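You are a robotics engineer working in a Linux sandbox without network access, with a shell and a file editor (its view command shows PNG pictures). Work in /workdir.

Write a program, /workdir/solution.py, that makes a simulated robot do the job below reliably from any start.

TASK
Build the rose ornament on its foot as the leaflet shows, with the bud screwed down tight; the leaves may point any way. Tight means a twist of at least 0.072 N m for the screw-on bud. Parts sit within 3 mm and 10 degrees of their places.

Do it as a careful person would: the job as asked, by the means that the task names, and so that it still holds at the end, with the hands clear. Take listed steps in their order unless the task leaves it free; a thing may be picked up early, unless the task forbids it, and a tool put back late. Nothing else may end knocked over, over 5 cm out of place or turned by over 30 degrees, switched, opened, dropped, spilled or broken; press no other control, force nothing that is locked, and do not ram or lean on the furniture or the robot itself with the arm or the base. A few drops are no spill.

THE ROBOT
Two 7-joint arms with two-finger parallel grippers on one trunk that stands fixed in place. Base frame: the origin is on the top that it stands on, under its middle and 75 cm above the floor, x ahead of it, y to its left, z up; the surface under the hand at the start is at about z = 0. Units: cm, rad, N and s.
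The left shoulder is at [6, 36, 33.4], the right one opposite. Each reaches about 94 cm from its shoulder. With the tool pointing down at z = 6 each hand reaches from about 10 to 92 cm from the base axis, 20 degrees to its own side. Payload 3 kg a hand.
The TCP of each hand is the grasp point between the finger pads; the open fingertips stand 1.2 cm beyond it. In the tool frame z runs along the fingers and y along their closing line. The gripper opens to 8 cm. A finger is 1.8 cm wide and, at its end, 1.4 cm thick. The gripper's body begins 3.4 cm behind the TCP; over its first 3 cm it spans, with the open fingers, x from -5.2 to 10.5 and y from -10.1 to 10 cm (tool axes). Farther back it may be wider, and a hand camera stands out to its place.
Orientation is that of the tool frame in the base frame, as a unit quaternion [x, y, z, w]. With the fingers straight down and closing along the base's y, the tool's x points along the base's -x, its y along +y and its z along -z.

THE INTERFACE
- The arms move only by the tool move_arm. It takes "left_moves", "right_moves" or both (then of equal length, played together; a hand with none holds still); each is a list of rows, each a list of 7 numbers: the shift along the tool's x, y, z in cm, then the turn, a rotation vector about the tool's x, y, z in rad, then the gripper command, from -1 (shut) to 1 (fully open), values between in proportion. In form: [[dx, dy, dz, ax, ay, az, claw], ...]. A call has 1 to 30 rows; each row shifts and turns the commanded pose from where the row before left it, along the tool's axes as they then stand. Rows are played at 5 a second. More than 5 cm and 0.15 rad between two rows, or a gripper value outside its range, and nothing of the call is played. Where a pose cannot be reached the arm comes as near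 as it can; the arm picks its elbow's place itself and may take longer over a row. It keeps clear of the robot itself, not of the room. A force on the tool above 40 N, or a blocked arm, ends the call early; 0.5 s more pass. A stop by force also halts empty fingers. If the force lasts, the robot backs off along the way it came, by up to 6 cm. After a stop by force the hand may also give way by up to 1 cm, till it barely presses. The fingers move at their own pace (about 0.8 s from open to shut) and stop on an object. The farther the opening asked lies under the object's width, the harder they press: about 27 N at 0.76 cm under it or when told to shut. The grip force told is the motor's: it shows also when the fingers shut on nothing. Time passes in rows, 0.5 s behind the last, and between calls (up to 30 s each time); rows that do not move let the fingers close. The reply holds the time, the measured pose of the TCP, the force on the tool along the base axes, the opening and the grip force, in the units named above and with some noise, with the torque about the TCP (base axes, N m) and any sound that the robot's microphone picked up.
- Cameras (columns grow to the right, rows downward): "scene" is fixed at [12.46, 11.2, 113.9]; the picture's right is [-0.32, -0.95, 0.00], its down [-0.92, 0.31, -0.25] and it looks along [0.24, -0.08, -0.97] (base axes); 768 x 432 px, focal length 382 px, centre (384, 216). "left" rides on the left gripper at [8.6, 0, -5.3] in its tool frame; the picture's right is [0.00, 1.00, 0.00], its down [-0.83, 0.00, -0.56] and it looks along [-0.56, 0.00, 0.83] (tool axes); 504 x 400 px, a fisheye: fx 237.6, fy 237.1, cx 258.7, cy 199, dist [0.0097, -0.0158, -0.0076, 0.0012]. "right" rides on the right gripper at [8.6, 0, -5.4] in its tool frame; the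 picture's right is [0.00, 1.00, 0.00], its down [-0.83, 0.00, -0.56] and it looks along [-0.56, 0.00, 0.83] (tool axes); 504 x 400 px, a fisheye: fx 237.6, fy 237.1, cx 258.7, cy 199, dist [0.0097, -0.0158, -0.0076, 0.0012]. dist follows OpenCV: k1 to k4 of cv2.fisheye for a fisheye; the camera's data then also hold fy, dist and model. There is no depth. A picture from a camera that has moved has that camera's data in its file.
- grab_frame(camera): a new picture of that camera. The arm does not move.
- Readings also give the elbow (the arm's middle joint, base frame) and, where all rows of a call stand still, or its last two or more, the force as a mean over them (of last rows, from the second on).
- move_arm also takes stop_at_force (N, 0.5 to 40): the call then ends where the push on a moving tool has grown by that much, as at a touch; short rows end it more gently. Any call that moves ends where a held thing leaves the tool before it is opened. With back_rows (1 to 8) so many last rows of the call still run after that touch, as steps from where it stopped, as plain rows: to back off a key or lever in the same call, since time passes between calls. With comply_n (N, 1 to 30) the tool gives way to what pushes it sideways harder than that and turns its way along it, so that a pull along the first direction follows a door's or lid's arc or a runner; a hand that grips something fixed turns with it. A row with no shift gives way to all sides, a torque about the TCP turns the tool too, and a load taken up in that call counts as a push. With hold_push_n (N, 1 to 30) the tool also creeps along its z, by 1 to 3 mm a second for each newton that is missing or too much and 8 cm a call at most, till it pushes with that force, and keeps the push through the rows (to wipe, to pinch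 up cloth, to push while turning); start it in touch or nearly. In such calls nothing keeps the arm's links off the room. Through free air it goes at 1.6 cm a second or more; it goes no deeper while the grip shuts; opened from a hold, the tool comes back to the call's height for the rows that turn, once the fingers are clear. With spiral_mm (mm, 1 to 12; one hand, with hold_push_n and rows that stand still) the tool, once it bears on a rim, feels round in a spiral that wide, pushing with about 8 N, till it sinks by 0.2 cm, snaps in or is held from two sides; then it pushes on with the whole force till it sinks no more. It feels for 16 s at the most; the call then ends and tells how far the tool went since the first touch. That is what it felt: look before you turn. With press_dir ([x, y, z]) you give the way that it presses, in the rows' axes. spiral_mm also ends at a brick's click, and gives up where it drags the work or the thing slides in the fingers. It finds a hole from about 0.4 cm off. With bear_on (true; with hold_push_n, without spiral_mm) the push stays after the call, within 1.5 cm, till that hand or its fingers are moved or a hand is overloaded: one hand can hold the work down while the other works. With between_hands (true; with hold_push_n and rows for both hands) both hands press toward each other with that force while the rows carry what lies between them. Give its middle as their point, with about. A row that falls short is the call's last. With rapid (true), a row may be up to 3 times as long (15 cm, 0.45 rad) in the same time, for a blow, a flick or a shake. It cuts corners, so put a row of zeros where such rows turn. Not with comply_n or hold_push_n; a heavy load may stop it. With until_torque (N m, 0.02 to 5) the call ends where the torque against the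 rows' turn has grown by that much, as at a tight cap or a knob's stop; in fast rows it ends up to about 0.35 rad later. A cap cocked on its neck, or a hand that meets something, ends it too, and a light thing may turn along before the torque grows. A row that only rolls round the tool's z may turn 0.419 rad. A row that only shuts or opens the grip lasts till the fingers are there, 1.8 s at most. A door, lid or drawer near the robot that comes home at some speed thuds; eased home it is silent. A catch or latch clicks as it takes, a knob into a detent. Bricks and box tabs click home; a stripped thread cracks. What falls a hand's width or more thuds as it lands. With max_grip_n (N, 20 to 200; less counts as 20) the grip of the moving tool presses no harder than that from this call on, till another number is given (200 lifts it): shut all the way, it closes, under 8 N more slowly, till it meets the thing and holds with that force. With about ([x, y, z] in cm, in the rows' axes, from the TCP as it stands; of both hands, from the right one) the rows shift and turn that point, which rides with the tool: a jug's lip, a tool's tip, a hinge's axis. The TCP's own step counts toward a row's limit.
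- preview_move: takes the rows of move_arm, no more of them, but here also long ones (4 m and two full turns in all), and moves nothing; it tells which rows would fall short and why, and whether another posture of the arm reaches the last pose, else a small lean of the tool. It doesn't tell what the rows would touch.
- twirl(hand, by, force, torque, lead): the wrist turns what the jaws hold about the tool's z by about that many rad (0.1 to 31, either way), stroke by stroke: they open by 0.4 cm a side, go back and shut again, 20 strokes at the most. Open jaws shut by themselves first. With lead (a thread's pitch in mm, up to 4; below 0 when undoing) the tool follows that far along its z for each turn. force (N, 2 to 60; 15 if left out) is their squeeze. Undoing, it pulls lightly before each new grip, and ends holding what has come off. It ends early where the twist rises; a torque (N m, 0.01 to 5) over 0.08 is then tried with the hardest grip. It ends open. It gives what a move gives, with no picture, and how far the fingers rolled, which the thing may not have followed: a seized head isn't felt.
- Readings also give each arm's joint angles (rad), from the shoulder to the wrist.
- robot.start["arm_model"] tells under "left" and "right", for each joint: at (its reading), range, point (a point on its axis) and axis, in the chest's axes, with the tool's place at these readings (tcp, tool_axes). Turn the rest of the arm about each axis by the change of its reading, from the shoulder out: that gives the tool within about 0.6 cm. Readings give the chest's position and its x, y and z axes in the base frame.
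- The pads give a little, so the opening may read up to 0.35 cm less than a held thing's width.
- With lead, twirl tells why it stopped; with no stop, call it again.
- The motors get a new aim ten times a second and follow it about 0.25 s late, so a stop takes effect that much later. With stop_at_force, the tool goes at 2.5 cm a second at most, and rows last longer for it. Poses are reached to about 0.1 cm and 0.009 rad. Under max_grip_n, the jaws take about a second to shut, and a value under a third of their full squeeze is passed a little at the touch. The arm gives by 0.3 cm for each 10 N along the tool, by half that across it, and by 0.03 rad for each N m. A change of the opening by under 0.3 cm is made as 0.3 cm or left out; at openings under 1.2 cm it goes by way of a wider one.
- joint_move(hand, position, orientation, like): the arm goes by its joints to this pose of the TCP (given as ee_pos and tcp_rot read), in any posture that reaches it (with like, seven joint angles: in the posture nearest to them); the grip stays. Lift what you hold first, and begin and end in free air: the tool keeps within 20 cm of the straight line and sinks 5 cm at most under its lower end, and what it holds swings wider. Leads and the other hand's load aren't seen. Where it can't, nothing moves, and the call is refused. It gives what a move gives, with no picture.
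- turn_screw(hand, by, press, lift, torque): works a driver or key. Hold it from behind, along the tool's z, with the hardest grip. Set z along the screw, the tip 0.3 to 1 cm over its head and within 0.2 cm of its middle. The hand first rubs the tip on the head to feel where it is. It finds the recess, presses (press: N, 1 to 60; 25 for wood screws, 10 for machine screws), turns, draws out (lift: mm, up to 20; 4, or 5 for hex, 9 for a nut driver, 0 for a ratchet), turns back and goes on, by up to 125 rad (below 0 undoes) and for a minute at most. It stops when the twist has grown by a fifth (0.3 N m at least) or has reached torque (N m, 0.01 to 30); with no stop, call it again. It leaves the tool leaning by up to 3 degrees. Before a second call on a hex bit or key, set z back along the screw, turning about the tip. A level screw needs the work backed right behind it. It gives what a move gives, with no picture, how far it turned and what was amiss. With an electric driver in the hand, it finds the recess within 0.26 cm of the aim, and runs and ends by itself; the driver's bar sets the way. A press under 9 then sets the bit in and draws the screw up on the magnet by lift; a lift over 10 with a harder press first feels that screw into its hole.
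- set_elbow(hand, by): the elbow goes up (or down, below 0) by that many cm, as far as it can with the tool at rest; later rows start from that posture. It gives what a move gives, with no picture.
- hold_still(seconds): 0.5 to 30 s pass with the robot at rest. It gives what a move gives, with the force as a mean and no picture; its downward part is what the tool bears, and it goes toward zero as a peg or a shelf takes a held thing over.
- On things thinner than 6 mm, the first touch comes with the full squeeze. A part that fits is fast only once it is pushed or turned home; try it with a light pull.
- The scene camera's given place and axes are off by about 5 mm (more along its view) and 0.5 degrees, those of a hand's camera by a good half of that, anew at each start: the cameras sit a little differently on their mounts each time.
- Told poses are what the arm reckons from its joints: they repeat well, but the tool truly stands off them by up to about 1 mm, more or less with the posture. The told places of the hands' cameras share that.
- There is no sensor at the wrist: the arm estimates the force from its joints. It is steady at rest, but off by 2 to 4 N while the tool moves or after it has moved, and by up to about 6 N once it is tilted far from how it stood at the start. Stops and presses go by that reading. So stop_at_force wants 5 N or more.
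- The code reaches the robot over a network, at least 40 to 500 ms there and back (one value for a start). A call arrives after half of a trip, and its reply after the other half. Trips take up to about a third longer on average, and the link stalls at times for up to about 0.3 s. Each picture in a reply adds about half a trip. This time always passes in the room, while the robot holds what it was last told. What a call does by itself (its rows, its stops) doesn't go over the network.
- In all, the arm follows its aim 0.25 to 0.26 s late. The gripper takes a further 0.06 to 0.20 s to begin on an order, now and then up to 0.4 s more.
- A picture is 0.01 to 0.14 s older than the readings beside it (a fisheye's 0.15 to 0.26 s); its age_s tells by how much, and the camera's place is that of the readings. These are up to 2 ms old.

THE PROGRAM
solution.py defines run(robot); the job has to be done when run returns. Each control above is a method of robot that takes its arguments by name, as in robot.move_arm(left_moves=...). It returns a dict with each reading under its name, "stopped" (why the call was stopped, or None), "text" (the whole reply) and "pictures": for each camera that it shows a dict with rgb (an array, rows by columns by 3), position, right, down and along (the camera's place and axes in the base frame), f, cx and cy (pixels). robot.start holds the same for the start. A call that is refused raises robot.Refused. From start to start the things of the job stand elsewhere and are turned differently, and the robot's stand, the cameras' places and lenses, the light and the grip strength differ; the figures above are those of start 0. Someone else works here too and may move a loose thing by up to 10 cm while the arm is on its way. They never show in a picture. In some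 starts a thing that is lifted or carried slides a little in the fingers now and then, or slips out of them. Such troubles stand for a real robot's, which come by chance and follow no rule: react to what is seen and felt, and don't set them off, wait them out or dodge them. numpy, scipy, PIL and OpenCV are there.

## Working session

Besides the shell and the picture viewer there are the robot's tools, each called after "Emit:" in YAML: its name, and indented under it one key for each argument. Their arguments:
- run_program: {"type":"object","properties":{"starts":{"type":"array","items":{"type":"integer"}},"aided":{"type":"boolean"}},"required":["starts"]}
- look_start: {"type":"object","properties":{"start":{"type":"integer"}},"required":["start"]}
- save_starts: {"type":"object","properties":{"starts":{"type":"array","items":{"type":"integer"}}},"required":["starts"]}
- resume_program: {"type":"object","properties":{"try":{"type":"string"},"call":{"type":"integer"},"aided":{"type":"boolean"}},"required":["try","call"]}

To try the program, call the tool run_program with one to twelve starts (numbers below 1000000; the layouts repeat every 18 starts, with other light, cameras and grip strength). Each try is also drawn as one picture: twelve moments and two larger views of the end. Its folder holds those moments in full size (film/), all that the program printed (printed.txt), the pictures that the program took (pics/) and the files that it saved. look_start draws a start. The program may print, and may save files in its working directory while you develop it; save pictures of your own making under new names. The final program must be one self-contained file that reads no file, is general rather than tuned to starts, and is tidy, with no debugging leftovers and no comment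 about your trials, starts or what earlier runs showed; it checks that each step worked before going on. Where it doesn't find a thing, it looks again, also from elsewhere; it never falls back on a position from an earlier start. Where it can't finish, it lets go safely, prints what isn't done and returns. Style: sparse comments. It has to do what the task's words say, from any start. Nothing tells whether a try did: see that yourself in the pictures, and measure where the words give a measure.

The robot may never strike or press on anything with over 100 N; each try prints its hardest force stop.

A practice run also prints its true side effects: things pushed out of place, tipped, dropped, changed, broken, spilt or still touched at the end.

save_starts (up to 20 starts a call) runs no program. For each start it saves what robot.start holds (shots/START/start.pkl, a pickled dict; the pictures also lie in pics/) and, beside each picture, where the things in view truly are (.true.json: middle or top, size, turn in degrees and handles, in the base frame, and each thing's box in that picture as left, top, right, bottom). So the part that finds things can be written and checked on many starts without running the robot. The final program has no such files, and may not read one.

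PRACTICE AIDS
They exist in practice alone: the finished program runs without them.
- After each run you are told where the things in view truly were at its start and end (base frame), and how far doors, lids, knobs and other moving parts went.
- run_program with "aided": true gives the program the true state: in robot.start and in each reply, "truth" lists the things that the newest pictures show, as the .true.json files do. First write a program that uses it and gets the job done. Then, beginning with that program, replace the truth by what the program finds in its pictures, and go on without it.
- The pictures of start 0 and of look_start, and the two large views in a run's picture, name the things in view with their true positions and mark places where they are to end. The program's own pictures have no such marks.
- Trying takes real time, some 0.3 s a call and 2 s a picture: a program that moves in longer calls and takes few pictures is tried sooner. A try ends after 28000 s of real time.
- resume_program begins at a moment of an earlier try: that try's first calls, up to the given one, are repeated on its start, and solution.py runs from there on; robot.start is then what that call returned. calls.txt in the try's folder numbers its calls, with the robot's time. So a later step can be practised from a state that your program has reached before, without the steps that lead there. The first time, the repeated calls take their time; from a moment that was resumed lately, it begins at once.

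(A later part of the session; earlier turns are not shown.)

View /workdir/runs/033_start94/film.png

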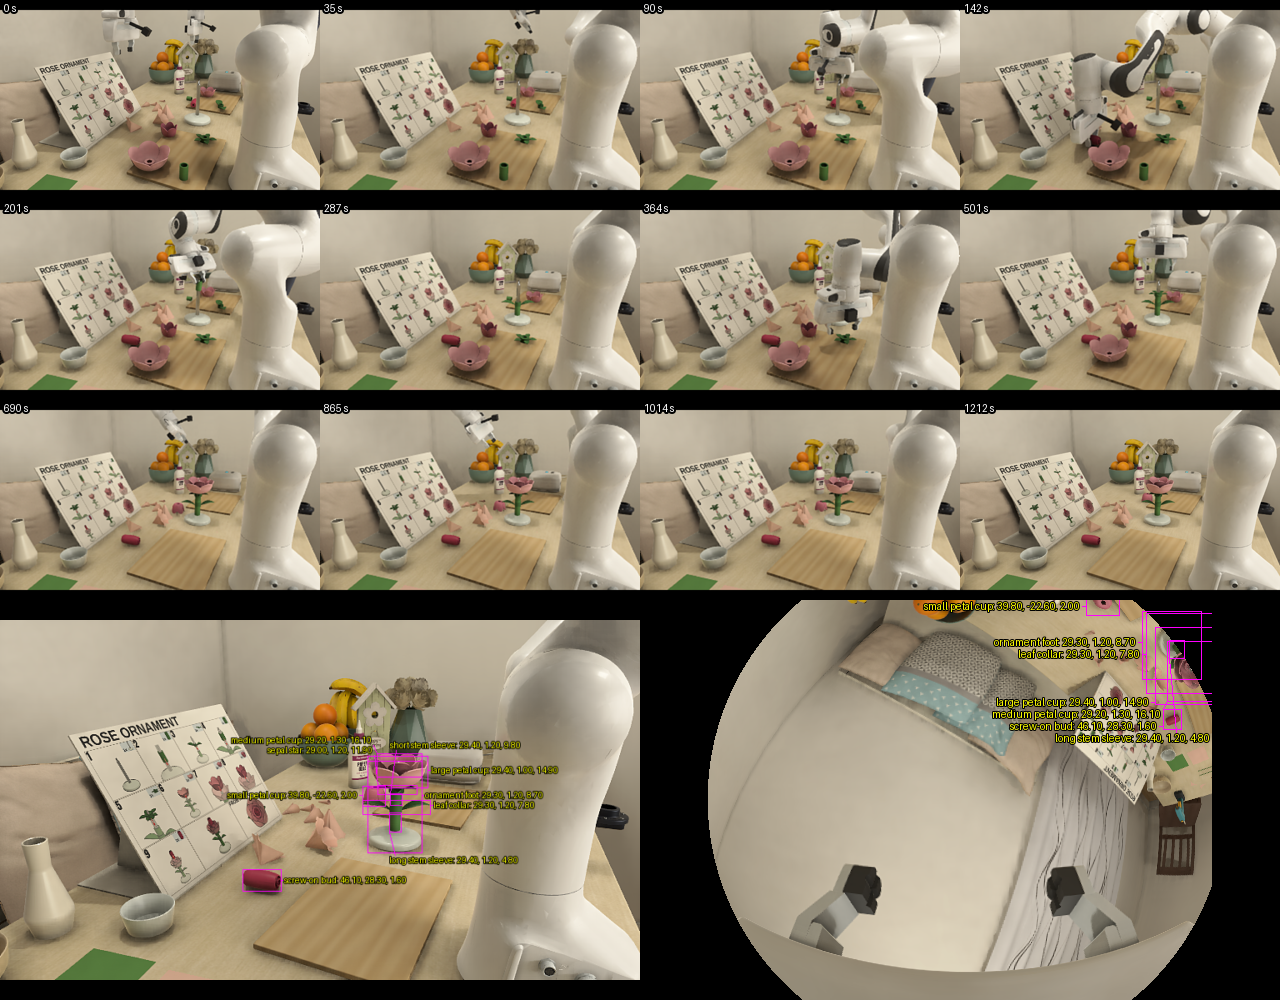

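```bash
cd /workdir; wc -l src/*; cat src/a_geo.py src/b_kin.py src/c_cam.py
```

```text
  106 src/a_geo.py
  105 src/b_kin.py
  130 src/c_cam.py
  216 src/d_rig.py
  157 src/e_shape.py
  199 src/f_fit.py
   32 src/g_parts.py
  130 src/h_survey.py
  137 src/i_grasp.py
  237 src/j_table.py
  491 src/k_job.py
 1940 total
import itertools
import math
from collections import Counter, namedtuple
from contextlib import suppress
from operator import itemgetter

import cv2
import numpy as np
from scipy import ndimage
from scipy.sparse.csgraph import dijkstra
from scipy.spatial import cKDTree
from scipy.spatial.transform import Rotation

X, Y, Z = np.eye(3)
DEG = math.pi / 180
FIFTH = 2 * math.pi / 5
HANDS = ("left", "right")
first = itemgetter(0)


def other(hand):
    return HANDS[hand == "left"]


def unit(v):
    v = np.asarray(v, float)
    return v / (np.linalg.norm(v, axis=-1, keepdims=True) + 1e-12)


def rot(vector):
    return Rotation.from_rotvec(vector).as_matrix()


def rotvec(matrix):
    return Rotation.from_matrix(matrix).as_rotvec()


def pose(turn=None, at=(0, 0, 0)):
    T = np.eye(4)
    if turn is not None:
        T[:3, :3] = turn
    T[:3, 3] = at
    return T


def inv(T):
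    return np.linalg.inv(T)


def apply(T, points):
    return np.asarray(points, float) @ np.swapaxes(T[..., :3, :3], -1, -2) + T[..., None, :3, 3]


def shifted(T, by):
    T = np.array(T)
    T[..., :3, 3] += by
    return T


def backed(tool, by):
    return shifted(tool, -np.asarray(by)[..., None] * tool[..., :3, 2])


def at_height(T, z):
    return shifted(T, (z - T[..., 2, 3])[..., None] * Z)


def frame(z, y):
    """Axes with the given z, and y as near to the given one as can be."""
    z = unit(z)
    x = unit(np.cross(y, z))
    return np.column_stack([x, np.cross(z, x), z])


def heading(angle):
    return np.array([math.cos(angle), math.sin(angle), 0.0])


def yaw_of(T):
    return math.atan2(T[1, 0], T[0, 0])


def angle_between(a, b):
    return math.acos(float(np.clip(unit(a) @ unit(b), -1, 1)))


def wrap(angle, period=2 * math.pi):
    return (angle + period / 2) % period - period / 2


def gap(A, B):
    return np.linalg.norm(A[:3, 3] - B[:3, 3]), np.linalg.norm(rotvec(A[:3, :3].T @ B[:3, :3]))


def blend(A, B, share):
    turn = A[:3, :3] @ rot(share * rotvec(A[:3, :3].T @ B[:3, :3]))
    return pose(turn, A[:3, 3] + share * (B[:3, 3] - A[:3, 3]))


def spiral(step, count):
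    """Level offsets that cover a disc evenly, from its middle outward."""
    return [step * math.sqrt(k) * heading(2.4 * k) for k in range(1, count + 1)]


def lattice(x, y, z, step):
    return np.stack(np.meshgrid(*(np.arange(*ends, step, dtype=np.float32) for ends in (x, y, z)), indexing="ij"), -1)


# The robot keeps its hands this far from the axis on which an arm stands.
PEDESTAL = 10.4


class Arm:
    """Kinematics of one arm, and balls that enclose its links."""

    def __init__(self, start, hand):
        model = start["arm_model"][hand]
        chest, axes = np.array(start["chest position"]), np.array(start["chest axes"])
        self.at = np.array(model["at"])
        self.low, self.high = np.array(model["range"]).T
        self.point = np.array(model["point"]) @ axes + chest
        self.axis = unit(np.array(model["axis"]) @ axes)
        tool_axes = np.array(model["tool_axes"]) @ axes
        self.tool = pose(frame(tool_axes[2], tool_axes[1]), np.array(model["tcp"]) @ axes + chest)
        self.shoulder = self.point[0]
        self.side = np.sign(self.shoulder[1])
        self.link, self.centre, self.radius = self._balls()

    def _balls(self):
        p, a = self.point, self.axis
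        upper = unit(p[2] - p[0])
        fore = a[4] * np.sign(a[4] @ (p[4] - p[3]))
        tool = self.tool
        balls = [(0, p[0] - h * Z, PEDESTAL) for h in (30, 25, 20, 15, 10)]
        balls += [(0, p[0] - 27 * Z - 8 * X, 11.5)]
        balls += [(1, p[0] + s * a[1], 6.5) for s in (-7, 0, 7)]
        balls += [(2, p[0] + s * upper, 6.5) for s in (8, 16, 24)]
        balls += [(3, p[3] + s * a[3], 6.5) for s in (-5.5, 0, 5.5)]
        balls += [(4, p[4] - s * fore, 6.2) for s in (33, 27, 21)]
        balls += [(5, p[4] - s * fore + t * a[5], r) for s, t, r in ((15, 6, 4.5), (8, 8.5, 4.5), (0, 4.5, 5.5), (0, 9, 5.6))]
        balls += [(6, p[4], 5.5)]
        balls += [(7, apply(tool, [[0, 0, -z]])[0], 5.2) for z in (25, 19, 13)]
        balls += [(7, apply(tool, [[0, y, -7]])[0], 4.0) for y in (-7, -2.5, 2.5, 7)]
        balls += [(7, apply(tool, [[8.6, 0, -6]])[0], 2.8), (7, apply(tool, [[4, 0, -8.5]])[0], 2.5)]
        balls += [(7, apply(tool, [[0, y, -1]])[0], 2.2) for y in (-4, 0, 4)]
        return (np.array(column) for column in zip(*balls))

    def links(self, q):
        """The motion of every link from the posture in which the model was given."""
        q = np.atleast_2d(q)
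        chain = [np.tile(np.eye(4), (len(q), 1, 1))]
        for j in range(7):
            step = chain[0].copy()
            K = np.cross(np.eye(3), self.axis[j])
            d = (q[:, j] - self.at[j])[:, None, None]
            step[:, :3, :3] += np.sin(d) * K + (1 - np.cos(d)) * (K @ K)
            step[:, :3, 3] = self.point[j] - step[:, :3, :3] @ self.point[j]
            chain.append(chain[-1] @ step)
        return np.stack(chain, 1)

    def tool_at(self, q):
        return self.links(q)[:, 7] @ self.tool

    def balls(self, q):
        M = self.links(q)[:, self.link]
        return np.einsum("nbij,bj->nbi", M[..., :3, :3], self.centre) + M[..., :3, 3]

    def slack(self, q):
        """Each posture's distance to the nearest end of a joint's range; the elbow needs less."""
        room = np.minimum(q - self.low, self.high - q)
        return (room * [1, 1, 1, 2.5, 1, 1, 1]).min(-1)

    def solve(self, goals, q, rounds=45, relax=True):
        """Postures that reach the goals, found from q. Returns them and which ones got there."""
        q = np.array(q, float)
        for i in range(rounds):
            M = self.links(q)
            T = M[:, 7] @ self.tool
            axes = np.einsum("njab,jb->nja", M[:, :7, :3, :3], self.axis)
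            points = np.einsum("njab,jb->nja", M[:, :7, :3, :3], self.point) + M[:, :7, :3, 3]
            turn = rotvec(goals[:, :3, :3] @ np.swapaxes(T[:, :3, :3], 1, 2))
            error = np.concatenate([(goals[:, :3, 3] - T[:, :3, 3]) / 30, turn], 1)
            J = np.swapaxes(np.concatenate([np.cross(axes, T[:, None, :3, 3] - points) / 30, axes], 2), 1, 2)
            pull = np.zeros_like(q)
            if relax and i < rounds - 8:
                pull = np.maximum(0, self.low + 0.5 - q) - np.maximum(0, q - self.high + 0.5)
                pull[:, 3] = 0
                pull[:, 2] -= 0.25 * q[:, 2]
            rest = error - np.einsum("nij,nj->ni", J, pull)
            gain = np.linalg.solve(J @ np.swapaxes(J, 1, 2) + 1e-3 * np.eye(6), rest[..., None])[..., 0]
            step = np.einsum("nij,ni->nj", J, gain) + pull
            step *= np.minimum(1, 0.4 / (np.abs(step).max(1, keepdims=True) + 1e-9))
            q = np.clip(q + step, self.low + 0.02, self.high - 0.02)
        return q, np.abs(error).max(1) < 2e-3

    def postures(self, goals):
        """For each goal the easiest posture with the elbow up, and whether there is one."""
        goals = np.asarray(goals)
        wrist = goals[:, :3, 3] - 20 * goals[:, :3, 2] - self.shoulder
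        seeds = np.tile([0, 0.1, 0, 2.1, 0, 0.9, 0], (len(goals), 3, 1)).astype(float)
        seeds[..., 0] = (np.arctan2(wrist[:, 1], wrist[:, 0]) * self.axis[0, 2])[:, None]
        seeds[..., 6] = self.low[6] + (self.high[6] - self.low[6]) * np.array([0.17, 0.5, 0.83])
        q, found = self.solve(np.repeat(goals, 3, 0), seeds.reshape(-1, 7))
        strain = np.where(found, self.strain(q), np.inf).reshape(-1, 3)
        best = strain.argmin(1)
        rows = np.arange(len(goals))
        return q.reshape(-1, 3, 7)[rows, best], np.isfinite(strain[rows, best])

    def strain(self, q):
        near_end = np.maximum(0, 0.5 - self.slack(q))
        return 8 * near_end ** 2 + 0.3 * q[:, 2] ** 2 + 0.15 * q[:, 4] ** 2 + np.maximum(0, 0.9 - q[:, 3]) ** 2


def tints(rgb):
    logs = np.log(cv2.GaussianBlur(rgb.astype(np.float32), (0, 0), 0.7) + 3)
    return np.stack([logs[..., 0] - logs[..., 1], logs[..., 2] - logs[..., 1]], -1)


def commonest(values):
    centre = np.median(values, 0)
    for reach in (0.15, 0.08, 0.05, 0.04, 0.04, 0.04):
        apart = np.linalg.norm(values - centre, axis=1)
        centre = values[apart <= max(reach, apart.min())].mean(0)
    return centre


def ramp(values, low, high):
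    return np.clip((values - low) / (high - low), 0, 1).astype(np.float32)


def sample(image, pixels):
    pixels = np.asarray(pixels, np.float32)
    flat = pixels.reshape(-1, 2)
    padded = np.zeros((-(-len(flat) // 1024) * 1024 or 1024, 2), np.float32)
    padded[:len(flat)] = flat
    out = cv2.remap(image, padded.reshape(-1, 1024, 2), None, cv2.INTER_LINEAR, borderMode=cv2.BORDER_REPLICATE)
    return out.reshape((-1,) + image.shape[2:])[:len(flat)].reshape(pixels.shape[:-1] + image.shape[2:])


# A finger as boxes: half its width, then from and to outward of the pad's face, then from and to along the tool.
FINGER = np.array([[0.9, 0.0, 1.45, -0.8, 1.2], [1.0, 0.6, 2.2, -1.8, -0.6], [1.05, 1.2, 2.65, -3.5, -1.6],
                   [1.05, 0.0, 2.65, -4.5, -3.0]])


def finger_boxes(opening):
    boxes = []
    for half, inner, outer, back, front in FINGER:
        boxes.append([[-half, opening / 2 + inner, back], [half, opening / 2 + outer, front]])
        boxes.append([[-half, -opening / 2 - outer, back], [half, -opening / 2 - inner, front]])
    return np.array(boxes)


def told_pose(picture):
    return pose(frame(picture["along"], picture["down"]), picture["position"])


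class View:
    """One picture of a hand's fisheye, whose place in the tool's axes is given."""

    def __init__(self, picture, tool, opening, camera, table_tint):
        self.rgb = np.asarray(picture["rgb"])
        self.T = pose(told_pose(picture)[:3, :3], (tool @ camera)[:3, 3])
        self.tool, self.opening, self.table_tint = tool, opening, table_tint
        self.focal = np.array([picture["f"], picture["fy"]])
        self.middle = np.array([picture["cx"], picture["cy"]])
        self.dist = np.array(picture["dist"])
        self.size = np.array(self.rgb.shape[1::-1])
        self.smooth = cv2.GaussianBlur(self.rgb.astype(np.float32), (0, 0), 0.6)
        self._masks = {}

    @property
    def eye(self):
        return self.T[:3, 3]

    def _spread(self, theta):
        k, t = self.dist, theta * theta
        return 1 + t * (k[0] + t * (k[1] + t * (k[2] + t * k[3])))

    def project(self, points):
        c = (np.asarray(points, float) - self.eye) @ self.T[:3, :3]
        r = np.hypot(c[..., 0], c[..., 1]) + 1e-9
        theta = np.arctan2(r, c[..., 2])
        scale = theta * self._spread(np.minimum(theta, 1.3)) / r
        return self.middle + self.focal * c[..., :2] * scale[..., None]

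    def rays(self, pixels):
        d = (np.asarray(pixels, float) - self.middle) / self.focal
        r = np.linalg.norm(d, axis=-1) + 1e-9
        theta = r
        for _ in range(4):
            theta = r / self._spread(theta)
        local = np.concatenate([d * (np.sin(theta) / r)[..., None], np.cos(theta)[..., None]], -1)
        return local @ self.T[:3, :3].T

    def on_level(self, pixels, z):
        rays = self.rays(pixels)
        return self.eye + rays * ((z - self.eye[2]) / np.minimum(rays[..., 2], -1e-3))[..., None]

    def framed(self, pixels):
        inside = ((pixels > 3) & (pixels < self.size - 4)).all(-1)
        return inside & (np.linalg.norm(pixels - self.middle, axis=-1) < 0.99 * self.focal[0])

    def sees(self, points, margin=0.12):
        """Which points are in the picture and not behind the camera's own hand."""
        back = inv(self.tool)
        eye, local = apply(back, [self.eye])[0], apply(back, points)
        boxes = np.concatenate([finger_boxes(self.opening), [[[-3.2, -10.3, -12], [2.2, 10.3, -3.6]]]])
        way = local - eye
        way[np.abs(way) < 1e-9] = 1e-9
        a = (boxes[:, 0] - margin - eye) / way[:, None]
        b = (boxes[:, 1] + margin - eye) / way[:, None]
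        enter, leave = np.minimum(a, b).max(-1), np.maximum(a, b).min(-1)
        return self.framed(self.project(points)) & ~((enter < leave) & (enter < 1) & (leave > 0)).any(1)

    def mask(self, colour):
        """How much each pixel has the named colour, judged against the table's own."""
        if not self._masks:
            red, blue = np.moveaxis(tints(self.rgb) - self.table_tint, -1, 0)
            purple, pale = 0.8 * red + 0.6 * blue, 0.8 * blue - 0.6 * red
            lit = ramp(self.smooth.max(-1), 10, 22)
            plain = ramp(-np.abs(purple), -0.13, -0.08)
            pink = ramp(blue + 0.33 * red, 0.12, 0.21) * ramp(red, 0.06, 0.16) * lit
            self._masks = {"green": ramp(-purple, 0.13, 0.29) * lit,
                           "pink": pink,
                           "crimson": pink * ramp(purple, 0.3, 0.6),
                           "white": plain * ramp(pale, 0.05, 0.13) * ramp(self.smooth.max(-1), 50, 70),
                           "wood": plain * ramp(-pale, -0.07, -0.03) * lit}
        return self._masks[colour]

    def open_pixels(self):
        """One where the picture shows the room and not the camera's own hand."""
        pixels = np.stack(np.meshgrid(*(np.arange(1.5, n, 4) for n in self.size)), -1)
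        seen = self.sees(self.eye + 30 * self.rays(pixels.reshape(-1, 2)), 0.35).reshape(pixels.shape[:2])
        return cv2.resize(cv2.erode(seen.astype(np.float32), np.ones((3, 3))), tuple(map(int, self.size)))

    def depth_of(self, points):
        """How far off the nearest of the points is in each pixel; zero where there is none."""
        image, far = np.zeros(self.rgb.shape[:2], np.float32), np.linalg.norm(points - self.eye, axis=1)
        for pixel, d in sorted(zip(self.project(points), far), key=itemgetter(1), reverse=True):
            cv2.circle(image, tuple(map(int, pixel.round())), int(3.5 + 0.4 * self.focal[0] / d), float(d), -1)
        return image
```

```bash
cd /workdir; cat src/d_rig.py src/e_shape.py
```

```text
MAST = np.array([[-2 - 0.2 * z, 0, z] for z in range(4, 110, 5)])


def joint_span(a, b):
    """How far two postures are apart; the wrist's joints count less."""
    return (np.abs(a - b) * [1, 1, 1, 1, 0.7, 0.7, 0.3]).max(-1)


class Trouble(Exception):
    """A step did not go as planned."""


class Rig:
    """The robot's two arms: readings, plain moves, and planned travel among what has been seen."""

    def __init__(self, robot):
        self.robot = robot
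        self.reading = robot.start
        self.arms = {hand: Arm(robot.start, hand) for hand in HANDS}
        self.claw = dict.fromkeys(HANDS, 1.0)
        self.load = dict.fromkeys(HANDS)
        self.table_tint = dict.fromkeys(HANDS)
        self.camera = {hand: inv(self.tool(hand)) @ told_pose(robot.start["pictures"][hand]) for hand in HANDS}
        self.obstacles = cKDTree([[0, 0, -50]])
        self.unreached = {hand: [] for hand in HANDS}

    def tool(self, hand):
        return pose(Rotation.from_quat(self.reading[hand + "_tcp_rot"]).as_matrix(), self.reading[hand + "_ee_pos"])

    def joints(self, hand):
        return np.array(self.reading[hand + "_joint angles"])

    def opening(self, hand):
        return self.reading[hand + "_grip_width"]

    def view(self, hand, reply):
        return View(reply["pictures"][hand], self.tool(hand), self.opening(hand), self.camera[hand], self.table_tint[hand])

    def look(self, hand):
        self.reading = self.robot.hold_still(seconds=0.5)
        return self.view(hand, self.robot.grab_frame(camera=hand))

    def calibrate(self, hand, views):
        """Learns the camera's mount and the table's colour from views with open fingers."""
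        places = lattice((14, 56), (-54, 54), (0, 1), 1).reshape(-1, 3)
        self.table_tint[hand] = commonest(np.concatenate(
            [sample(tints(view.rgb), view.project(places[view.sees(places, 0.5)])) for view in views]))
        mount = mount_from_pads(views)
        self.camera[hand] = self.camera[hand] @ mount
        for view in views:
            view.T, view.table_tint = view.T @ mount, self.table_tint[hand]

    def play(self, hand, rows, **options):
        rows = [[float(v) for v in row] for row in rows]
        for i in range(0, len(rows), 30):
            self.reading = self.robot.move_arm(**{hand + "_moves": rows[i:i + 30]}, **options)
            if self.reading["stopped"]:
                return False
        return True

    def rows(self, hand, way, step):
        here, rows = self.tool(hand), []
        for goal in way:
            far, turn = gap(here, goal)
            n = max(1, math.ceil(far / step), math.ceil(turn / min(0.14, 0.05 * step + 0.02)))
            poses = [blend(here, goal, i / n) for i in range(n + 1)]
            for a, b in zip(poses, poses[1:]):
                d = inv(a) @ b
                rows.append([*d[:3, 3], *rotvec(d[:3, :3]), self.claw[hand]])
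            here = goal
        return rows

    def line(self, hand, *way, step=3.0, **options):
        """Straight through the given poses. True if the last one was reached."""
        done = self.play(hand, self.rows(hand, way, step), **options)
        far, turn = gap(self.tool(hand), way[-1])
        return done and far < 0.5 and turn < 0.05

    def jaws(self, hand, opening, **options):
        self.claw[hand] = float(np.clip(opening / 4 - 1, -1, 1))
        self.play(hand, [[0] * 6 + [self.claw[hand]]], **options)
        return self.opening(hand)

    def roll(self, hand, angle):
        """Rolls the tool about its z until the wrist's last joint reads the angle."""
        arm = self.arms[hand]
        by = (angle - self.joints(hand)[6]) * (arm.axis[6] @ arm.tool[:3, 2])
        self.line(hand, *(self.tool(hand) @ pose(rot(share * by * Z)) for share in (0.33, 0.67, 1)))

    def clearance(self, hand, q, near_work=False, alone=False):
        """The least gap of each posture to the robot itself, the table and what stands on it."""
        arm, twin = self.arms[hand], self.arms[other(hand)]
        balls, radius, link = arm.balls(q), arm.radius, arm.link
        if self.load[hand] is not None and not near_work:
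            load = self.load[hand]
            balls = np.concatenate([balls, apply(arm.tool_at(q), load)], 1)
            radius, link = np.append(radius, np.full(len(load), 1.0)), np.append(link, np.full(len(load), 7))

        def between(a, ra, b, rb):
            return (np.linalg.norm(a[:, :, None] - b[:, None], axis=-1) - ra[:, None] - rb).min((1, 2))

        far, near, moving = link >= 6, link <= 2, link >= 2
        others = twin.balls(self.rest(other(hand)) if alone else self.joints(other(hand)))
        base, links, wrist = (-1.5, 1.5, 0) if near_work else (0.5, 4.2, 3)
        gaps = [between(balls[:, far], radius[far], balls[:, near], (radius + base * (link == 0))[near])]
        gaps.append(between(balls[:, moving], (radius + wrist * (link == 6))[moving],
                            others, twin.radius + np.where(twin.link == 0, base, links)))
        gaps.append(between(balls[:, moving], radius[moving], MAST[None], np.full(len(MAST), 5.0)))
        outer = (link >= 3) & (link < 8 - near_work)
        gaps.append((balls[:, outer, 2] - radius[outer]).min(1) - 1)
        gaps.append((self.obstacles.query(balls[:, outer], distance_upper_bound=15)[0] - radius[outer]).min(1))
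        return np.min(gaps, 0)

    def follow(self, hand, q, way):
        """The postures that the arm passes when it goes from q straight through the poses."""
        arm, passed, good = self.arms[hand], [], np.ones(len(q), bool)
        for goals in way:
            q, found = arm.solve(goals, q, rounds=7, relax=False)
            good &= found
            passed.append(q)
        return np.stack(passed, 1), good

    def stops(self, hand, ends):
        """Postures by which a way between two others may lead, and what speaks against each."""
        arm, rng = self.arms[hand], np.random.default_rng(0)
        stops = [ends, [self.rest(hand, ends[:, 6].mean())]]
        for q, T in zip(ends, arm.tool_at(ends)):
            out = unit((T[:3, 3] - arm.shoulder) * [1, 1, 0])
            tries = np.array([shifted(T, max(4, z - T[2, 3]) * Z + r * out) for z in (20, 32, 42) for r in (-10, 0, 10)])
            stops.append(arm.solve(tries, np.tile(q, (len(tries), 1)), rounds=20, relax=False)[0])
        chance = [q + rng.normal(0, spread, (40, 7)) for q, spread in zip([*ends, ends.mean(0)], (0.2, 0.2, 0.5))]
        stops, chance = np.concatenate(stops), np.clip(np.concatenate(chance), arm.low + 0.1, arm.high - 0.1)
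        return np.concatenate([stops, chance]), np.repeat([0.2, 1.0], [len(stops), len(chance)])

    def route(self, hand, goal, barred=()):
        """The stops on a short and clear way to the posture, or None."""
        ends = np.array([self.joints(hand), goal])
        spare = self.clearance(hand, ends) - 0.3

        def clear(q):
            good = self.clearance(hand, q) >= np.minimum(1.5, (spare + 4 * joint_span(q[:, None], ends)).min(1))
            return np.all([good] + [joint_span(q, middle) > reach for middle, reach in barred], 0)

        def free(a, b):
            return clear(np.linspace(a, b, 3 + int(np.abs(b - a).max() / 0.06))).all()

        if free(*ends):
            return [goal]
        stops, cost = self.stops(hand, ends)
        good = clear(stops) | (np.arange(len(stops)) < 2)
        stops, checked = stops[good], set()
        lengths = joint_span(stops[:, None], stops) + cost[good]
        for _ in range(400):
            far, before = dijkstra(lengths, indices=0, return_predecessors=True)
            if not np.isfinite(far[1]):
                break
            way = [1]
            while way[0] != 0:
                way.insert(0, before[way[0]])
            for leg in set(zip(way, way[1:])) - checked:
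                checked.add(leg)
                if not free(*stops[list(leg)]):
                    lengths[leg] = np.inf
            if np.isfinite(lengths[way[:-1], way[1:]]).all():
                return stops[way[1:]]
        return None

    def rest(self, hand, roll=None):
        return np.array([0.0, -0.7, 0, 1.8, 0, 1.4, self.joints(hand)[6] if roll is None else roll])

    def swing(self, hand, q):
        T = self.arms[hand].tool_at(q)[0]
        self.reading = self.robot.joint_move(hand=hand, position=T[:3, 3].tolist(), like=q.tolist(),
                                             orientation=Rotation.from_matrix(T[:3, :3]).as_quat().tolist())
        if self.reading["stopped"]:
            raise Trouble("the %s arm was stopped: %s" % (hand, self.reading["stopped"]))

    def reach(self, hand, goal):
        """By the joints to a posture, on a way that is clear. False if there is none."""
        barred = []
        while len(barred) < 3 and (way := self.route(hand, goal, barred)) is not None:
            try:
                for stop in way:
                    here = self.joints(hand)
                    for q in np.linspace(here, stop, math.ceil(joint_span(here, stop) / 0.7 + 1e-6) + 1)[1:]:
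                        self.swing(hand, q)
                return True
            except self.robot.Refused:
                barred.append(((self.joints(hand) + q) / 2, 0.3 * joint_span(self.joints(hand), q)))
        self.unreached[hand].append(goal)
        return False

    def travel(self, hand, goal):
        if not self.reach(hand, goal):
            raise Trouble("there is no clear way for the %s arm" % hand)

    def resting(self, hand):
        return np.abs(self.joints(hand) - self.rest(hand)).max() < 0.25

    def use(self, hand):
        """Gives this hand the room: the other one goes to rest."""
        if not self.resting(other(hand)):
            self.travel(other(hand), self.rest(other(hand)))

    def aim(self, hand, target, eye, ahead):
        """The tool's pose with which its camera, at eye, has the target in the middle and the fingers ahead."""
        return pose(frame(np.subtract(target, eye), ahead), eye) @ inv(self.camera[hand])

    def effort(self, hand, q, least=0.5):
        """What speaks against each posture: strained joints, little room, a long way or none."""
        room = self.clearance(hand, q, alone=True)
        cost = self.arms[hand].strain(q) + 0.15 * joint_span(q, self.joints(hand)) + np.interp(room, (0, 3, 5.5), (1.5, 0.5, 0))
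        cost += sum(4 * (joint_span(q, goal) < 0.3) for goal in self.unreached[hand])
        return np.where(room > least, cost, np.inf)


KINDS = {"crimson": "pink"}


def lathe(profile, sides=20, bore=None):
    """A surface of revolution from (radius, z) points; those within bore become a pentagon's flats."""
    angle = np.linspace(0, 2 * math.pi, sides + 1)
    rings = []
    for r, z in profile:
        if bore is not None and r <= bore:
            side = np.floor(angle / FIFTH + 1e-9)
            share = (angle / FIFTH - side)[:, None]
            a, b = (np.column_stack([np.cos(k * FIFTH), np.sin(k * FIFTH)]) for k in (side, side + 1))
            ring = r / math.cos(FIFTH / 2) * (a + share * (b - a))
        else:
            ring = r * np.column_stack([np.cos(angle), np.sin(angle)])
        rings.append(np.column_stack([ring, np.full(sides + 1, z)]))
    return np.array(rings)


def tube(outer, inner, height, keyed=False):
    return lathe([(inner, 0), (outer, 0), (outer, height), (inner, height), (inner, 0)], 20, inner if keyed else None)


def leaf(reach, widths, heights, sag, thickness):
    """A leaf along x, as a flat tube round its midrib."""
    across = np.array([0, 0.6, 1, 1, 0.6, 0, -0.6, -1, -1, -0.6, 0])
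    lower = np.array([0, 0, 0, 1, 1, 1, 1, 1, 0, 0, 0])
    x = np.linspace(*reach, len(widths))[:, None]
    y = np.array(widths)[:, None] * across
    z = np.polyval(np.polyfit(np.linspace(*reach, len(heights)), heights, len(heights) - 1), x)
    return np.stack(np.broadcast_arrays(x, y, z - sag * y * y - thickness * lower), -1)[:, ::-1]


def wall(curve, t):
    """Points (radius, z) and outward normals on a cup's wall, a cubic Bezier curve."""
    c, t = np.reshape(curve, (4, 2)), np.asarray(t, float)[..., None]
    point = (1 - t) ** 3 * c[0] + 3 * t * (1 - t) ** 2 * c[1] + 3 * t * t * (1 - t) * c[2] + t ** 3 * c[3]
    along = unit((1 - t) ** 2 * (c[1] - c[0]) + 2 * t * (1 - t) * (c[2] - c[1]) + t * t * (c[3] - c[2]))
    return point, along[..., ::-1] * [1, -1]


def petal(curve, outline, cupping, spiral, thickness):
    """A petal along x: up its outer face and down its inner one."""
    v = np.array([-1, -0.88, -0.66, -0.35, 0, 0.35, 0.66, 0.88, 1])
    top = np.array([*outline[::-1], 1, *outline])
    t = np.array([0, 0.25, 0.45, 0.65, 0.83, 1, 1, 0.83, 0.65, 0.45, 0.25, 0])[:, None] * top
    point, normal = wall(curve, t)
    point = point + normal * (thickness * np.repeat([0.5, -0.5], 6))[:, None, None]
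    radius = point[..., 0] + t * (spiral * v - cupping * v * v)
    angle = v * (FIFTH / 2 + 0.02)
    return np.stack([radius * np.cos(angle), radius * np.sin(angle), point[..., 1]], -1)


def round_about(patch, count, start=0.0):
    return [patch @ rot((start + 2 * math.pi * k / count) * Z).T for k in range(count)]


class Shape:
    """A triangle mesh made of grids of points, with the edges that a camera can see on it."""

    def __init__(self, patches, colour, fold=0):
        self.patches, self.colour, self.fold = patches, colour, fold
        points, faces = [], []
        for patch in patches:
            flat = patch.reshape(-1, 3)
            same = np.array([min(near) for near in cKDTree(flat).query_ball_point(flat, 1e-6)])
            index = (same + sum(map(len, points))).reshape(patch.shape[:2])
            a, b, c, d = index[:-1, :-1], index[:-1, 1:], index[1:, 1:], index[1:, :-1]
            faces += [np.stack(corners, -1).reshape(-1, 3) for corners in ((a, b, c), (a, c, d))]
            points.append(flat)
        self.points, faces = np.concatenate(points), np.concatenate(faces)
        corner = self.points[faces]
        normals = np.cross(corner[:, 1] - corner[:, 0], corner[:, 2] - corner[:, 0])
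        area = np.linalg.norm(normals, axis=1) / 2
        self.faces, self.normals, area = faces[area > 1e-7], unit(normals[area > 1e-7]), area[area > 1e-7]
        sides = {}
        for i, face in enumerate(self.faces.tolist()):
            for k in range(3):
                sides.setdefault(tuple(sorted((face[k], face[k - 1]))), []).append(i)
        ends = np.array([edge for edge, both in sides.items() if len(both) == 2])
        pairs = np.array([both for both in sides.values() if len(both) == 2])
        bend = np.einsum("ij,ij->i", self.normals[pairs[:, 0]], self.normals[pairs[:, 1]])
        ends, pairs, bend = (a[bend < 0.99999] for a in (ends, pairs, bend))
        length = np.linalg.norm(self.points[ends[:, 0]] - self.points[ends[:, 1]], axis=1)
        cuts = np.maximum(1, np.round(length / 0.3)).astype(int)
        which = np.repeat(np.arange(len(ends)), cuts)
        self.ends, self.pairs, self.sharp = ends[which], pairs[which], bend[which] < 0.2
        self.share = np.concatenate([(np.arange(n) + 0.5) / n for n in cuts])[:, None]
        self.length = (length / cuts)[which]
        self.marks = self.marks_on(self.points)
        self.telling = (np.hypot(*self.marks[:, :2].T) > 0.9) | (colour is None)
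        self.along = unit(self.points[self.ends[:, 1]] - self.points[self.ends[:, 0]])
        self.middle = np.array([0, 0, (self.points[:, 2].min() + self.points[:, 2].max()) / 2])
        self.radius = np.linalg.norm(self.points - self.middle, axis=1).max()
        rng = np.random.default_rng(0)
        picked = rng.choice(len(area), int(40 * area.sum()), p=area / area.sum())
        cloud = np.einsum("nk,nkj->nj", rng.dirichlet([1, 1, 1], len(picked)), self.points[self.faces[picked]])
        cloud = np.concatenate([self.marks[self.sharp], cloud])
        self.cloud = cloud[np.sort(np.unique(np.round(cloud / 0.3), axis=0, return_index=True)[1])]

    def marks_on(self, points):
        return points[self.ends[:, 0]] * (1 - self.share) + points[self.ends[:, 1]] * self.share

    def meets(self, T, eye, rays):
        toward = apply(T, [self.middle])[0] - eye
        return bool((np.linalg.norm(np.cross(rays, toward), axis=1) < self.radius).any())

    def depth(self, eye, rays):
        """How far each ray from the eye goes till it meets the shape."""
        corner = self.points[self.faces] - eye
        height = np.einsum("ij,ij->i", corner[:, 0], self.normals)
        front = height < 0
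        corner, rays = corner[front].astype(np.float32), rays.astype(np.float32)
        hit = np.ones((len(rays), len(corner)), bool)
        for k in range(3):
            hit &= rays @ np.cross(corner[:, k], corner[:, k - 1] - corner[:, k]).T >= 0
        ray, face = np.nonzero(hit)
        out = np.full(len(rays), np.inf)
        slope = np.einsum("ij,ij->i", rays[ray], self.normals[front][face])
        np.minimum.at(out, ray, height[front][face] / np.minimum(slope, -1e-9))
        return out

    def edges(self, view, T, inner, hiding=()):
        """The marks on visible edges: their pixels and normals, which of them have to show, how much each
        should stand against another colour, and their weights. Close by, finer edges count and colours less."""
        eye = apply(inv(T), [view.eye])[0]
        close = inner and np.linalg.norm(eye - self.middle) < 16
        facing = np.einsum("nkj,nj->nk", self.normals[self.pairs], eye - self.marks) > 0
        rim = facing[:, 0] != facing[:, 1]
        index = np.flatnonzero(rim | (self.sharp & facing[:, 0]) if inner else rim)
        points = apply(T, self.marks[index])
        seen = view.sees(points) & (self.telling[index] | close)
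        index, points = index[seen], points[seen]
        pixels = view.project(points)
        tangent = (view.project(points + 0.01 * self.along[index] @ T[:3, :3].T) - pixels) / 0.01
        normal = unit(tangent[:, ::-1] * [1, -1])
        faces = self.faces[self.pairs[index, facing[index, 1].astype(int)]]
        toward = view.project(apply(T, self.points[faces].mean(1))) - pixels
        normal *= -np.sign(np.einsum("ij,ij->i", normal, toward))[:, None]
        rays = view.rays(pixels + 0.6 * normal)
        far = np.linalg.norm(points - view.eye, axis=1)
        behind = self.depth(eye, rays @ T[:3, :3]) - far
        outline = np.isinf(behind)
        keep = outline | (behind > np.where(rim[index], 0.4, -0.15)) if inner else outline.copy()
        contrast = outline.copy()
        for shape, U in hiding:
            if not shape.meets(U, view.eye, rays):
                continue
            beyond = shape.depth(apply(inv(U), [view.eye])[0], rays @ U[:3, :3]) - far
            keep &= beyond > -0.15
            contrast &= np.isinf(beyond) | (KINDS.get(shape.colour, shape.colour) != KINDS.get(self.colour, self.colour))
        weight = np.minimum(1, np.linalg.norm(tangent, axis=1) * self.length[index] / 4)
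        keep &= (weight > 0.03) & (contrast | inner)
        due = (outline | (rim[index] & close)) * np.where(contrast | close, 1, 0.4)
        return index[keep], pixels[keep], normal[keep], due[keep], contrast[keep] * (0.6 if close else 1), weight[keep]
```

```bash
cd /workdir; cat src/g_parts.py src/i_grasp.py
```

```text
def cup_shape(curve, phase):
    petals = round_about(petal(curve, (0.97, 0.895, 0.79, 0.7), 0.0, 0.145, 0.24), 5, phase)
    return Shape([tube(1.47, 0.665, 1.19, True)] + petals, "pink", 5)


# The parts in the leaflet's order, each with the height at which its underside belongs.
SEAT = {"long sleeve": 2.8, "leaf collar": 6.8, "short sleeve": 8.6, "sepal star": 11.1,
        "large cup": 12.7, "medium cup": 13.87, "small cup": 15.05, "bud": 16.27}
# Where the stem's five flats end, where the bud stands before it is screwed on, and where the stem ends.
SHOULDER, STUD, STEM_TOP = 15.63, 17.0, 17.5
WALLS = {"large cup": (1.1, 0.15, 5.17, -0.18, 4.52, 2.96, 5.99, 4.47),
         "medium cup": (1.1, 0.15, 4.04, 0.04, 3.19, 2.66, 4.44, 4.36),
         "small cup": (1.1, 0.15, 2.85, -0.04, 2.31, 2.28, 2.94, 4.05)}
SHAPES = {
    "long sleeve": Shape([tube(1.14, 0.845, 3.96)], "green"),
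    "leaf collar": Shape([tube(1.3, 0.84, 1.75)] + round_about(leaf(
        (1.0, 6.79), (0.09, 0.84, 1.4, 1.63, 1.5, 1.1, 0.54, 0.02), (0.51, 1.54, 1.94, 1.59), -0.03, 0.23), 2), "green", 2),
    "short sleeve": Shape([tube(1.14, 0.845, 2.46)], "green"),
    "sepal star": Shape([tube(1.56, 0.66, 1.57, True)] + round_about(leaf(
        (1.45, 3.95), (0.12, 0.62, 0.84, 0.75, 0.41, 0.02), (1.05, 1.28, 1.15), -0.05, 0.26), 5, FIFTH / 2), "green", 5),
    "large cup": cup_shape(WALLS["large cup"], 0),
    "medium cup": cup_shape(WALLS["medium cup"], FIFTH / 2),
    "small cup": cup_shape(WALLS["small cup"], 0),
    "bud": Shape([lathe([(0, 1), (0.43, 1), (0.43, 0), (1.22, 0), (1.5, 0.59), (1.55, 1.2), (1.6, 2.2), (1.62, 3.4),
                         (1.56, 4.7), (1.31, 6.04), (1.1, 6.04), (1.1, 4), (0.72, 4), (0.72, 6.3), (0.48, 6.3), (0.48, 4),
                         (0, 4)], 30)], "crimson"),
    "foot": Shape([lathe([(5.56, 0), (5.56, 0.55), (5.34, 1.46), (4.64, 1.86), (2.5, 1.9), (0, 2)], 40)], "white"),
    "stem": Shape([lathe([(0.635, 2.8), (0.635, SHOULDER), (0, SHOULDER)], 5, 0.635),
                   lathe([(0.63, SHOULDER), (0.35, 16.44), (0.35, 17.44), (0, 17.44)], 12)], None, 5),
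}


DOWN = np.diag([-1.0, 1, -1])
# The hand behind its fingers, as boxes in the tool's axes: palm, the box on its back, camera, bracket and wrist.
HAND = np.array([[[-2.1, -10.3, -7], [2.1, 10.3, -3.6]], [[-3.1, -10.2, -12], [3.1, 10.2, -6]],
                 [[-5.4, -2, -8.5], [-2, 2, -4.5]], [[7.2, -1.9, -8.4], [11.1, 1.9, -4.8]],
                 [[2, -1, -10], [8, 1, -6.3]], [[-6, -9, -16], [6, 9, -11]], [[-5, -5, -26], [5, 5, -13]]])
ROUNDING = np.array([0.1, 0.1, 0.1, 0.1, 1.1, 2, 0.2, 1, 0.5, 2, 4], np.float32)

# The tool's pose in the part's axes, the opening before, the reading when shut, how much speaks against it,
# and how the part's axes change as it is taken.
Grasp = namedtuple("Grasp", "kind tool opening width cost sweep", defaults=[np.eye(4)])


def hand_gaps(tool, opening, points):
    """The gaps between the hand and those of the points that are near it."""
    low, high = np.concatenate([finger_boxes(opening)[::2], HAND]).transpose(1, 0, 2)[..., None].astype(np.float32)
    local = ((points - tool[:3, 3]) @ tool[:3, :3]).astype(np.float32)
    local[:, 1] = np.abs(local[:, 1])
    local = local[((local > (-9, -1, -27)) & (local < (14, 13.5, 4))).all(1)].T
    outside = np.maximum(np.maximum(low - local, local - high) + ROUNDING[:, None, None], 0)
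    return (np.sqrt((outside ** 2).sum(1)) - ROUNDING[:, None]).min(0)


def hand_gap(tools, opening, points):
    """The least gap between the hand at each of the poses and the points."""
    return np.reshape([hand_gaps(tool, opening, points).min(initial=3) for tool in tools.reshape(-1, 4, 4)], tools.shape[:-2])


def crowding(tools, opening, solids, clutter):
    """What speaks against the hand passing the poses. Clutter is seen too large, so its rim may be entered."""
    room, inside = 3, 0
    for tool in tools:
        room = hand_gaps(tool, opening, solids).min(initial=room)
        if room < 0.2 or (inside := max(inside, np.maximum(0, 0.5 - hand_gaps(tool, opening, clutter)).sum())) > 25:
            return np.inf
    return max(0, 1.5 - room) ** 2 + 0.1 * (3 - room) ** 2 + math.sqrt(inside)


def hand_bottom(tools, opening):
    boxes = np.concatenate([finger_boxes(opening), HAND])
    up = tools[..., None, 2, :3]
    return tools[..., 2, 3] + np.minimum(boxes[:, 0] * up, boxes[:, 1] * up).sum(-1).min(-1)


def round_grasps(ways, turns, opening, width):
    """Grasps across a round body; each way is a height, the tool's tilt from the body's axis, and a cost."""
    return [Grasp((height, tilt), pose(rot(turn * DEG * Z) @ DOWN @ rot(tilt * DEG * Y), height * Z), opening, width, cost)
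            for height, tilt, cost in ways for turn in turns]


def petal_pinches(name, lean, phase):
    (radius, height), _ = wall(WALLS[name], 0.88)
    z = np.array([-math.sin(lean * DEG), 0, -math.cos(lean * DEG)])
    grasps = []
    for side, (swing, back, cost) in itertools.product((1, -1), ((0, 0.7, 0), (18, 0.85, 1), (-18, 0.85, 1))):
        tool = pose(frame(z, side * X) @ rot(swing * DEG * Y), (radius, 0, height) - back * z)
        grasps += [Grasp((side, swing), pose(rot((phase + k * FIFTH) * Z)) @ tool, 1.7, 0.45, cost) for k in range(5)]
    return grasps


def blade_pinches():
    """Grasps from the edge on one of the collar's leaves, for a collar that lies on its side."""
    grasps = []
    for edge, side, turn in itertools.product((1, -1), (1, -1), (0, math.pi)):
        tool = pose(frame(edge * Y, side * np.array([-0.06, 0, 1])), (4.4, -0.3 * edge, 1.76))
        grasps.append(Grasp((edge, side), pose(rot(turn * Z)) @ tool, 2.2, 0.25, 1))
    return grasps


def sepal_wedges():
    """Grasps with one finger on a sepal's tip and the other between the two sepals opposite."""
    grasps = []
    for side, tilt, k in itertools.product((1, -1), (0, 20, -20), range(5)):
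        tool = pose(frame(-Z, side * X) @ rot(tilt * DEG * Y), (0.66, 0, 1.6))
        tool = shifted(tool, 0.45 * math.tan(tilt * DEG) * side * Y)
        grasps.append(Grasp((side, tilt), pose(rot((k + 0.5) * FIFTH * Z)) @ tool, 8.0, 6.45, abs(tilt) / 15))
    return grasps


def sweeps(name, T, count=40000):
    """Rough grasps of a round part at T, askew and off its middle, which the jaws set right. The plainest come first."""
    shape, width, lying = SHAPES[name], GRASPS[name][0].width, abs(T[2, 2]) < 0.7
    middle, axis = middle_of(name, T), T[:3, 2]
    skew, roll, pitch, along, aside = np.random.default_rng(0).uniform(-1, 1, (5, count)) * np.array(
        [[0.6 if lying else math.pi], [0.25 if lying else 0.42], [1.1], [lying * (shape.middle[2] - 0.9)], [1.5]])
    yaw = math.atan2(axis[1], axis[0]) + skew + math.pi * np.arange(count)
    turns = rot(yaw[:, None] * Z) @ DOWN @ rot(roll[:, None] * X) @ rot(pitch[:, None] * Y)
    needed = width + 0.8 + 2 * abs(turns[:, :, 1] @ axis)
    aside = np.clip(aside, -1, 1) * (8 - needed) / 2
    costs = 1 + 0.4 * abs(aside) * (1 + abs(along)) + 0.2 * along ** 2 + 2 * abs(roll) + 1.5 * lying * abs(skew)
    for i in costs.argsort():
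        y = turns[i, :, 1]
        by = aside[i] * unit(y * [1, 1, 0])
        tool = pose(turns[i], middle + by + along[i] * axis + (not lying) * (shape.middle[2] - 0.4) * Z)
        swept = pose(frame(axis - (axis @ y) * y, T[:3, 1]), middle + by) @ pose(None, -shape.middle)
        yield Grasp("sweep", inv(T) @ tool, min(needed[i] + 2 * abs(aside[i]) + 0.4, 8), width, costs[i], inv(T) @ swept)


def touches(count=30000):
    """Poses of the open hand with the lowest corner of one fingertip at the origin. The most upright come first."""
    rng = np.random.default_rng(0)
    yaw, roll, pitch = rng.uniform((0, 0.17, 0.2), (math.pi, 1.1, 0.85), (count, 3)).T * rng.choice((1, -1), (3, count))
    turns = rot(yaw[:, None] * Z) @ DOWN @ rot(roll[:, None] * X) @ rot(pitch[:, None] * Y)
    turns = turns[turns[:, 2, 2].argsort()]
    corners = 1.2 * Z - [0.9, 5.45, 0] * np.sign(turns[:, 2])
    return np.array([pose(turn, -turn @ corner) for turn, corner in zip(turns, corners) if turn[2, 2] < -0.43])


ROUND = range(0, 360, 15)
GRASPS = {
    "long sleeve": round_grasps([(3.1, 0, 0.3), (3.0, 25, 0.2), (3.0, 38, 0.1), (2.9, 50, 0), (2.6, 70, 0), (2.4, 90, 0),
                                 (3.0, -25, 0.4), (2.6, -50, 0.4)], ROUND, 3.8, 2.2)
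    + round_grasps([(3.85, 58, 0.8), (3.95, -39, 0.8)], range(0, 360, 6), 3.4, 2.2),
    "leaf collar": round_grasps([(1.5, 0, 0.1), (1.6, 25, 0.1), (2.1, 42, 0.6), (1.6, -25, 0.3)], (0, 180), 4.0, 2.45)
    + round_grasps([(1.6, 0, 0.3), (1.9, 25, 0.5), (2.0, 45, 0.6), (1.9, -25, 0.6)], (-15, 15, 165, 195), 4.0, 2.45)
    + round_grasps([(1.8, 0, 0.9), (2.1, 25, 1), (2.0, 45, 1), (2.1, -25, 1)], (-28, 28, 152, 208), 3.8, 2.45)
    + blade_pinches(),
    "short sleeve": round_grasps([(2.0, 0, 0.1), (1.9, 25, 0.1), (2.0, 38, 0.1), (1.9, 50, 0.1), (1.5, 70, 0), (1.3, 90, 0),
                                  (1.9, -25, 0.3), (1.5, -50, 0.4)], ROUND, 3.8, 2.2)
    + round_grasps([(2.4, 58, 0.7), (2.4, -33, 0.7)], range(0, 360, 6), 3.4, 2.2),
    "sepal star": sepal_wedges(),
    "large cup": petal_pinches("large cup", 31, 0),
    "medium cup": petal_pinches("medium cup", 22, FIFTH / 2),
    "small cup": petal_pinches("small cup", 12, 0),
    "bud": round_grasps([(4.6, 0, 0), (4.6, 25, 0), (4.2, 50, 0), (4.2, 60, 0.1), (4.5, 70, 0), (4.6, -25, 0),
                         (4.6, -45, 0.5), (3.2, 90, 0), (3.2, -90, 0), (3.2, -70, 0.2), (2.8, 110, 0.2), (2.4, 130, 0.5)],
                        ROUND, 5.0, 3.1)
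    + [Grasp("ends", pose(frame(-heading(turn * DEG), side * Z), 3.14 * Z), 7.8, 6.15, 0.8)
       for turn in (0, 25, -25, 50, -50) for side in (1, -1)],
}


def plain_grasps(name):
    """A part's grasps; a sleeve may be taken end for end."""
    flip = pose(rot(math.pi * X), 2 * SHAPES[name].middle)
    return GRASPS[name] + [grasp._replace(tool=flip @ grasp.tool, sweep=flip) for grasp in GRASPS[name] if "sleeve" in name]
```

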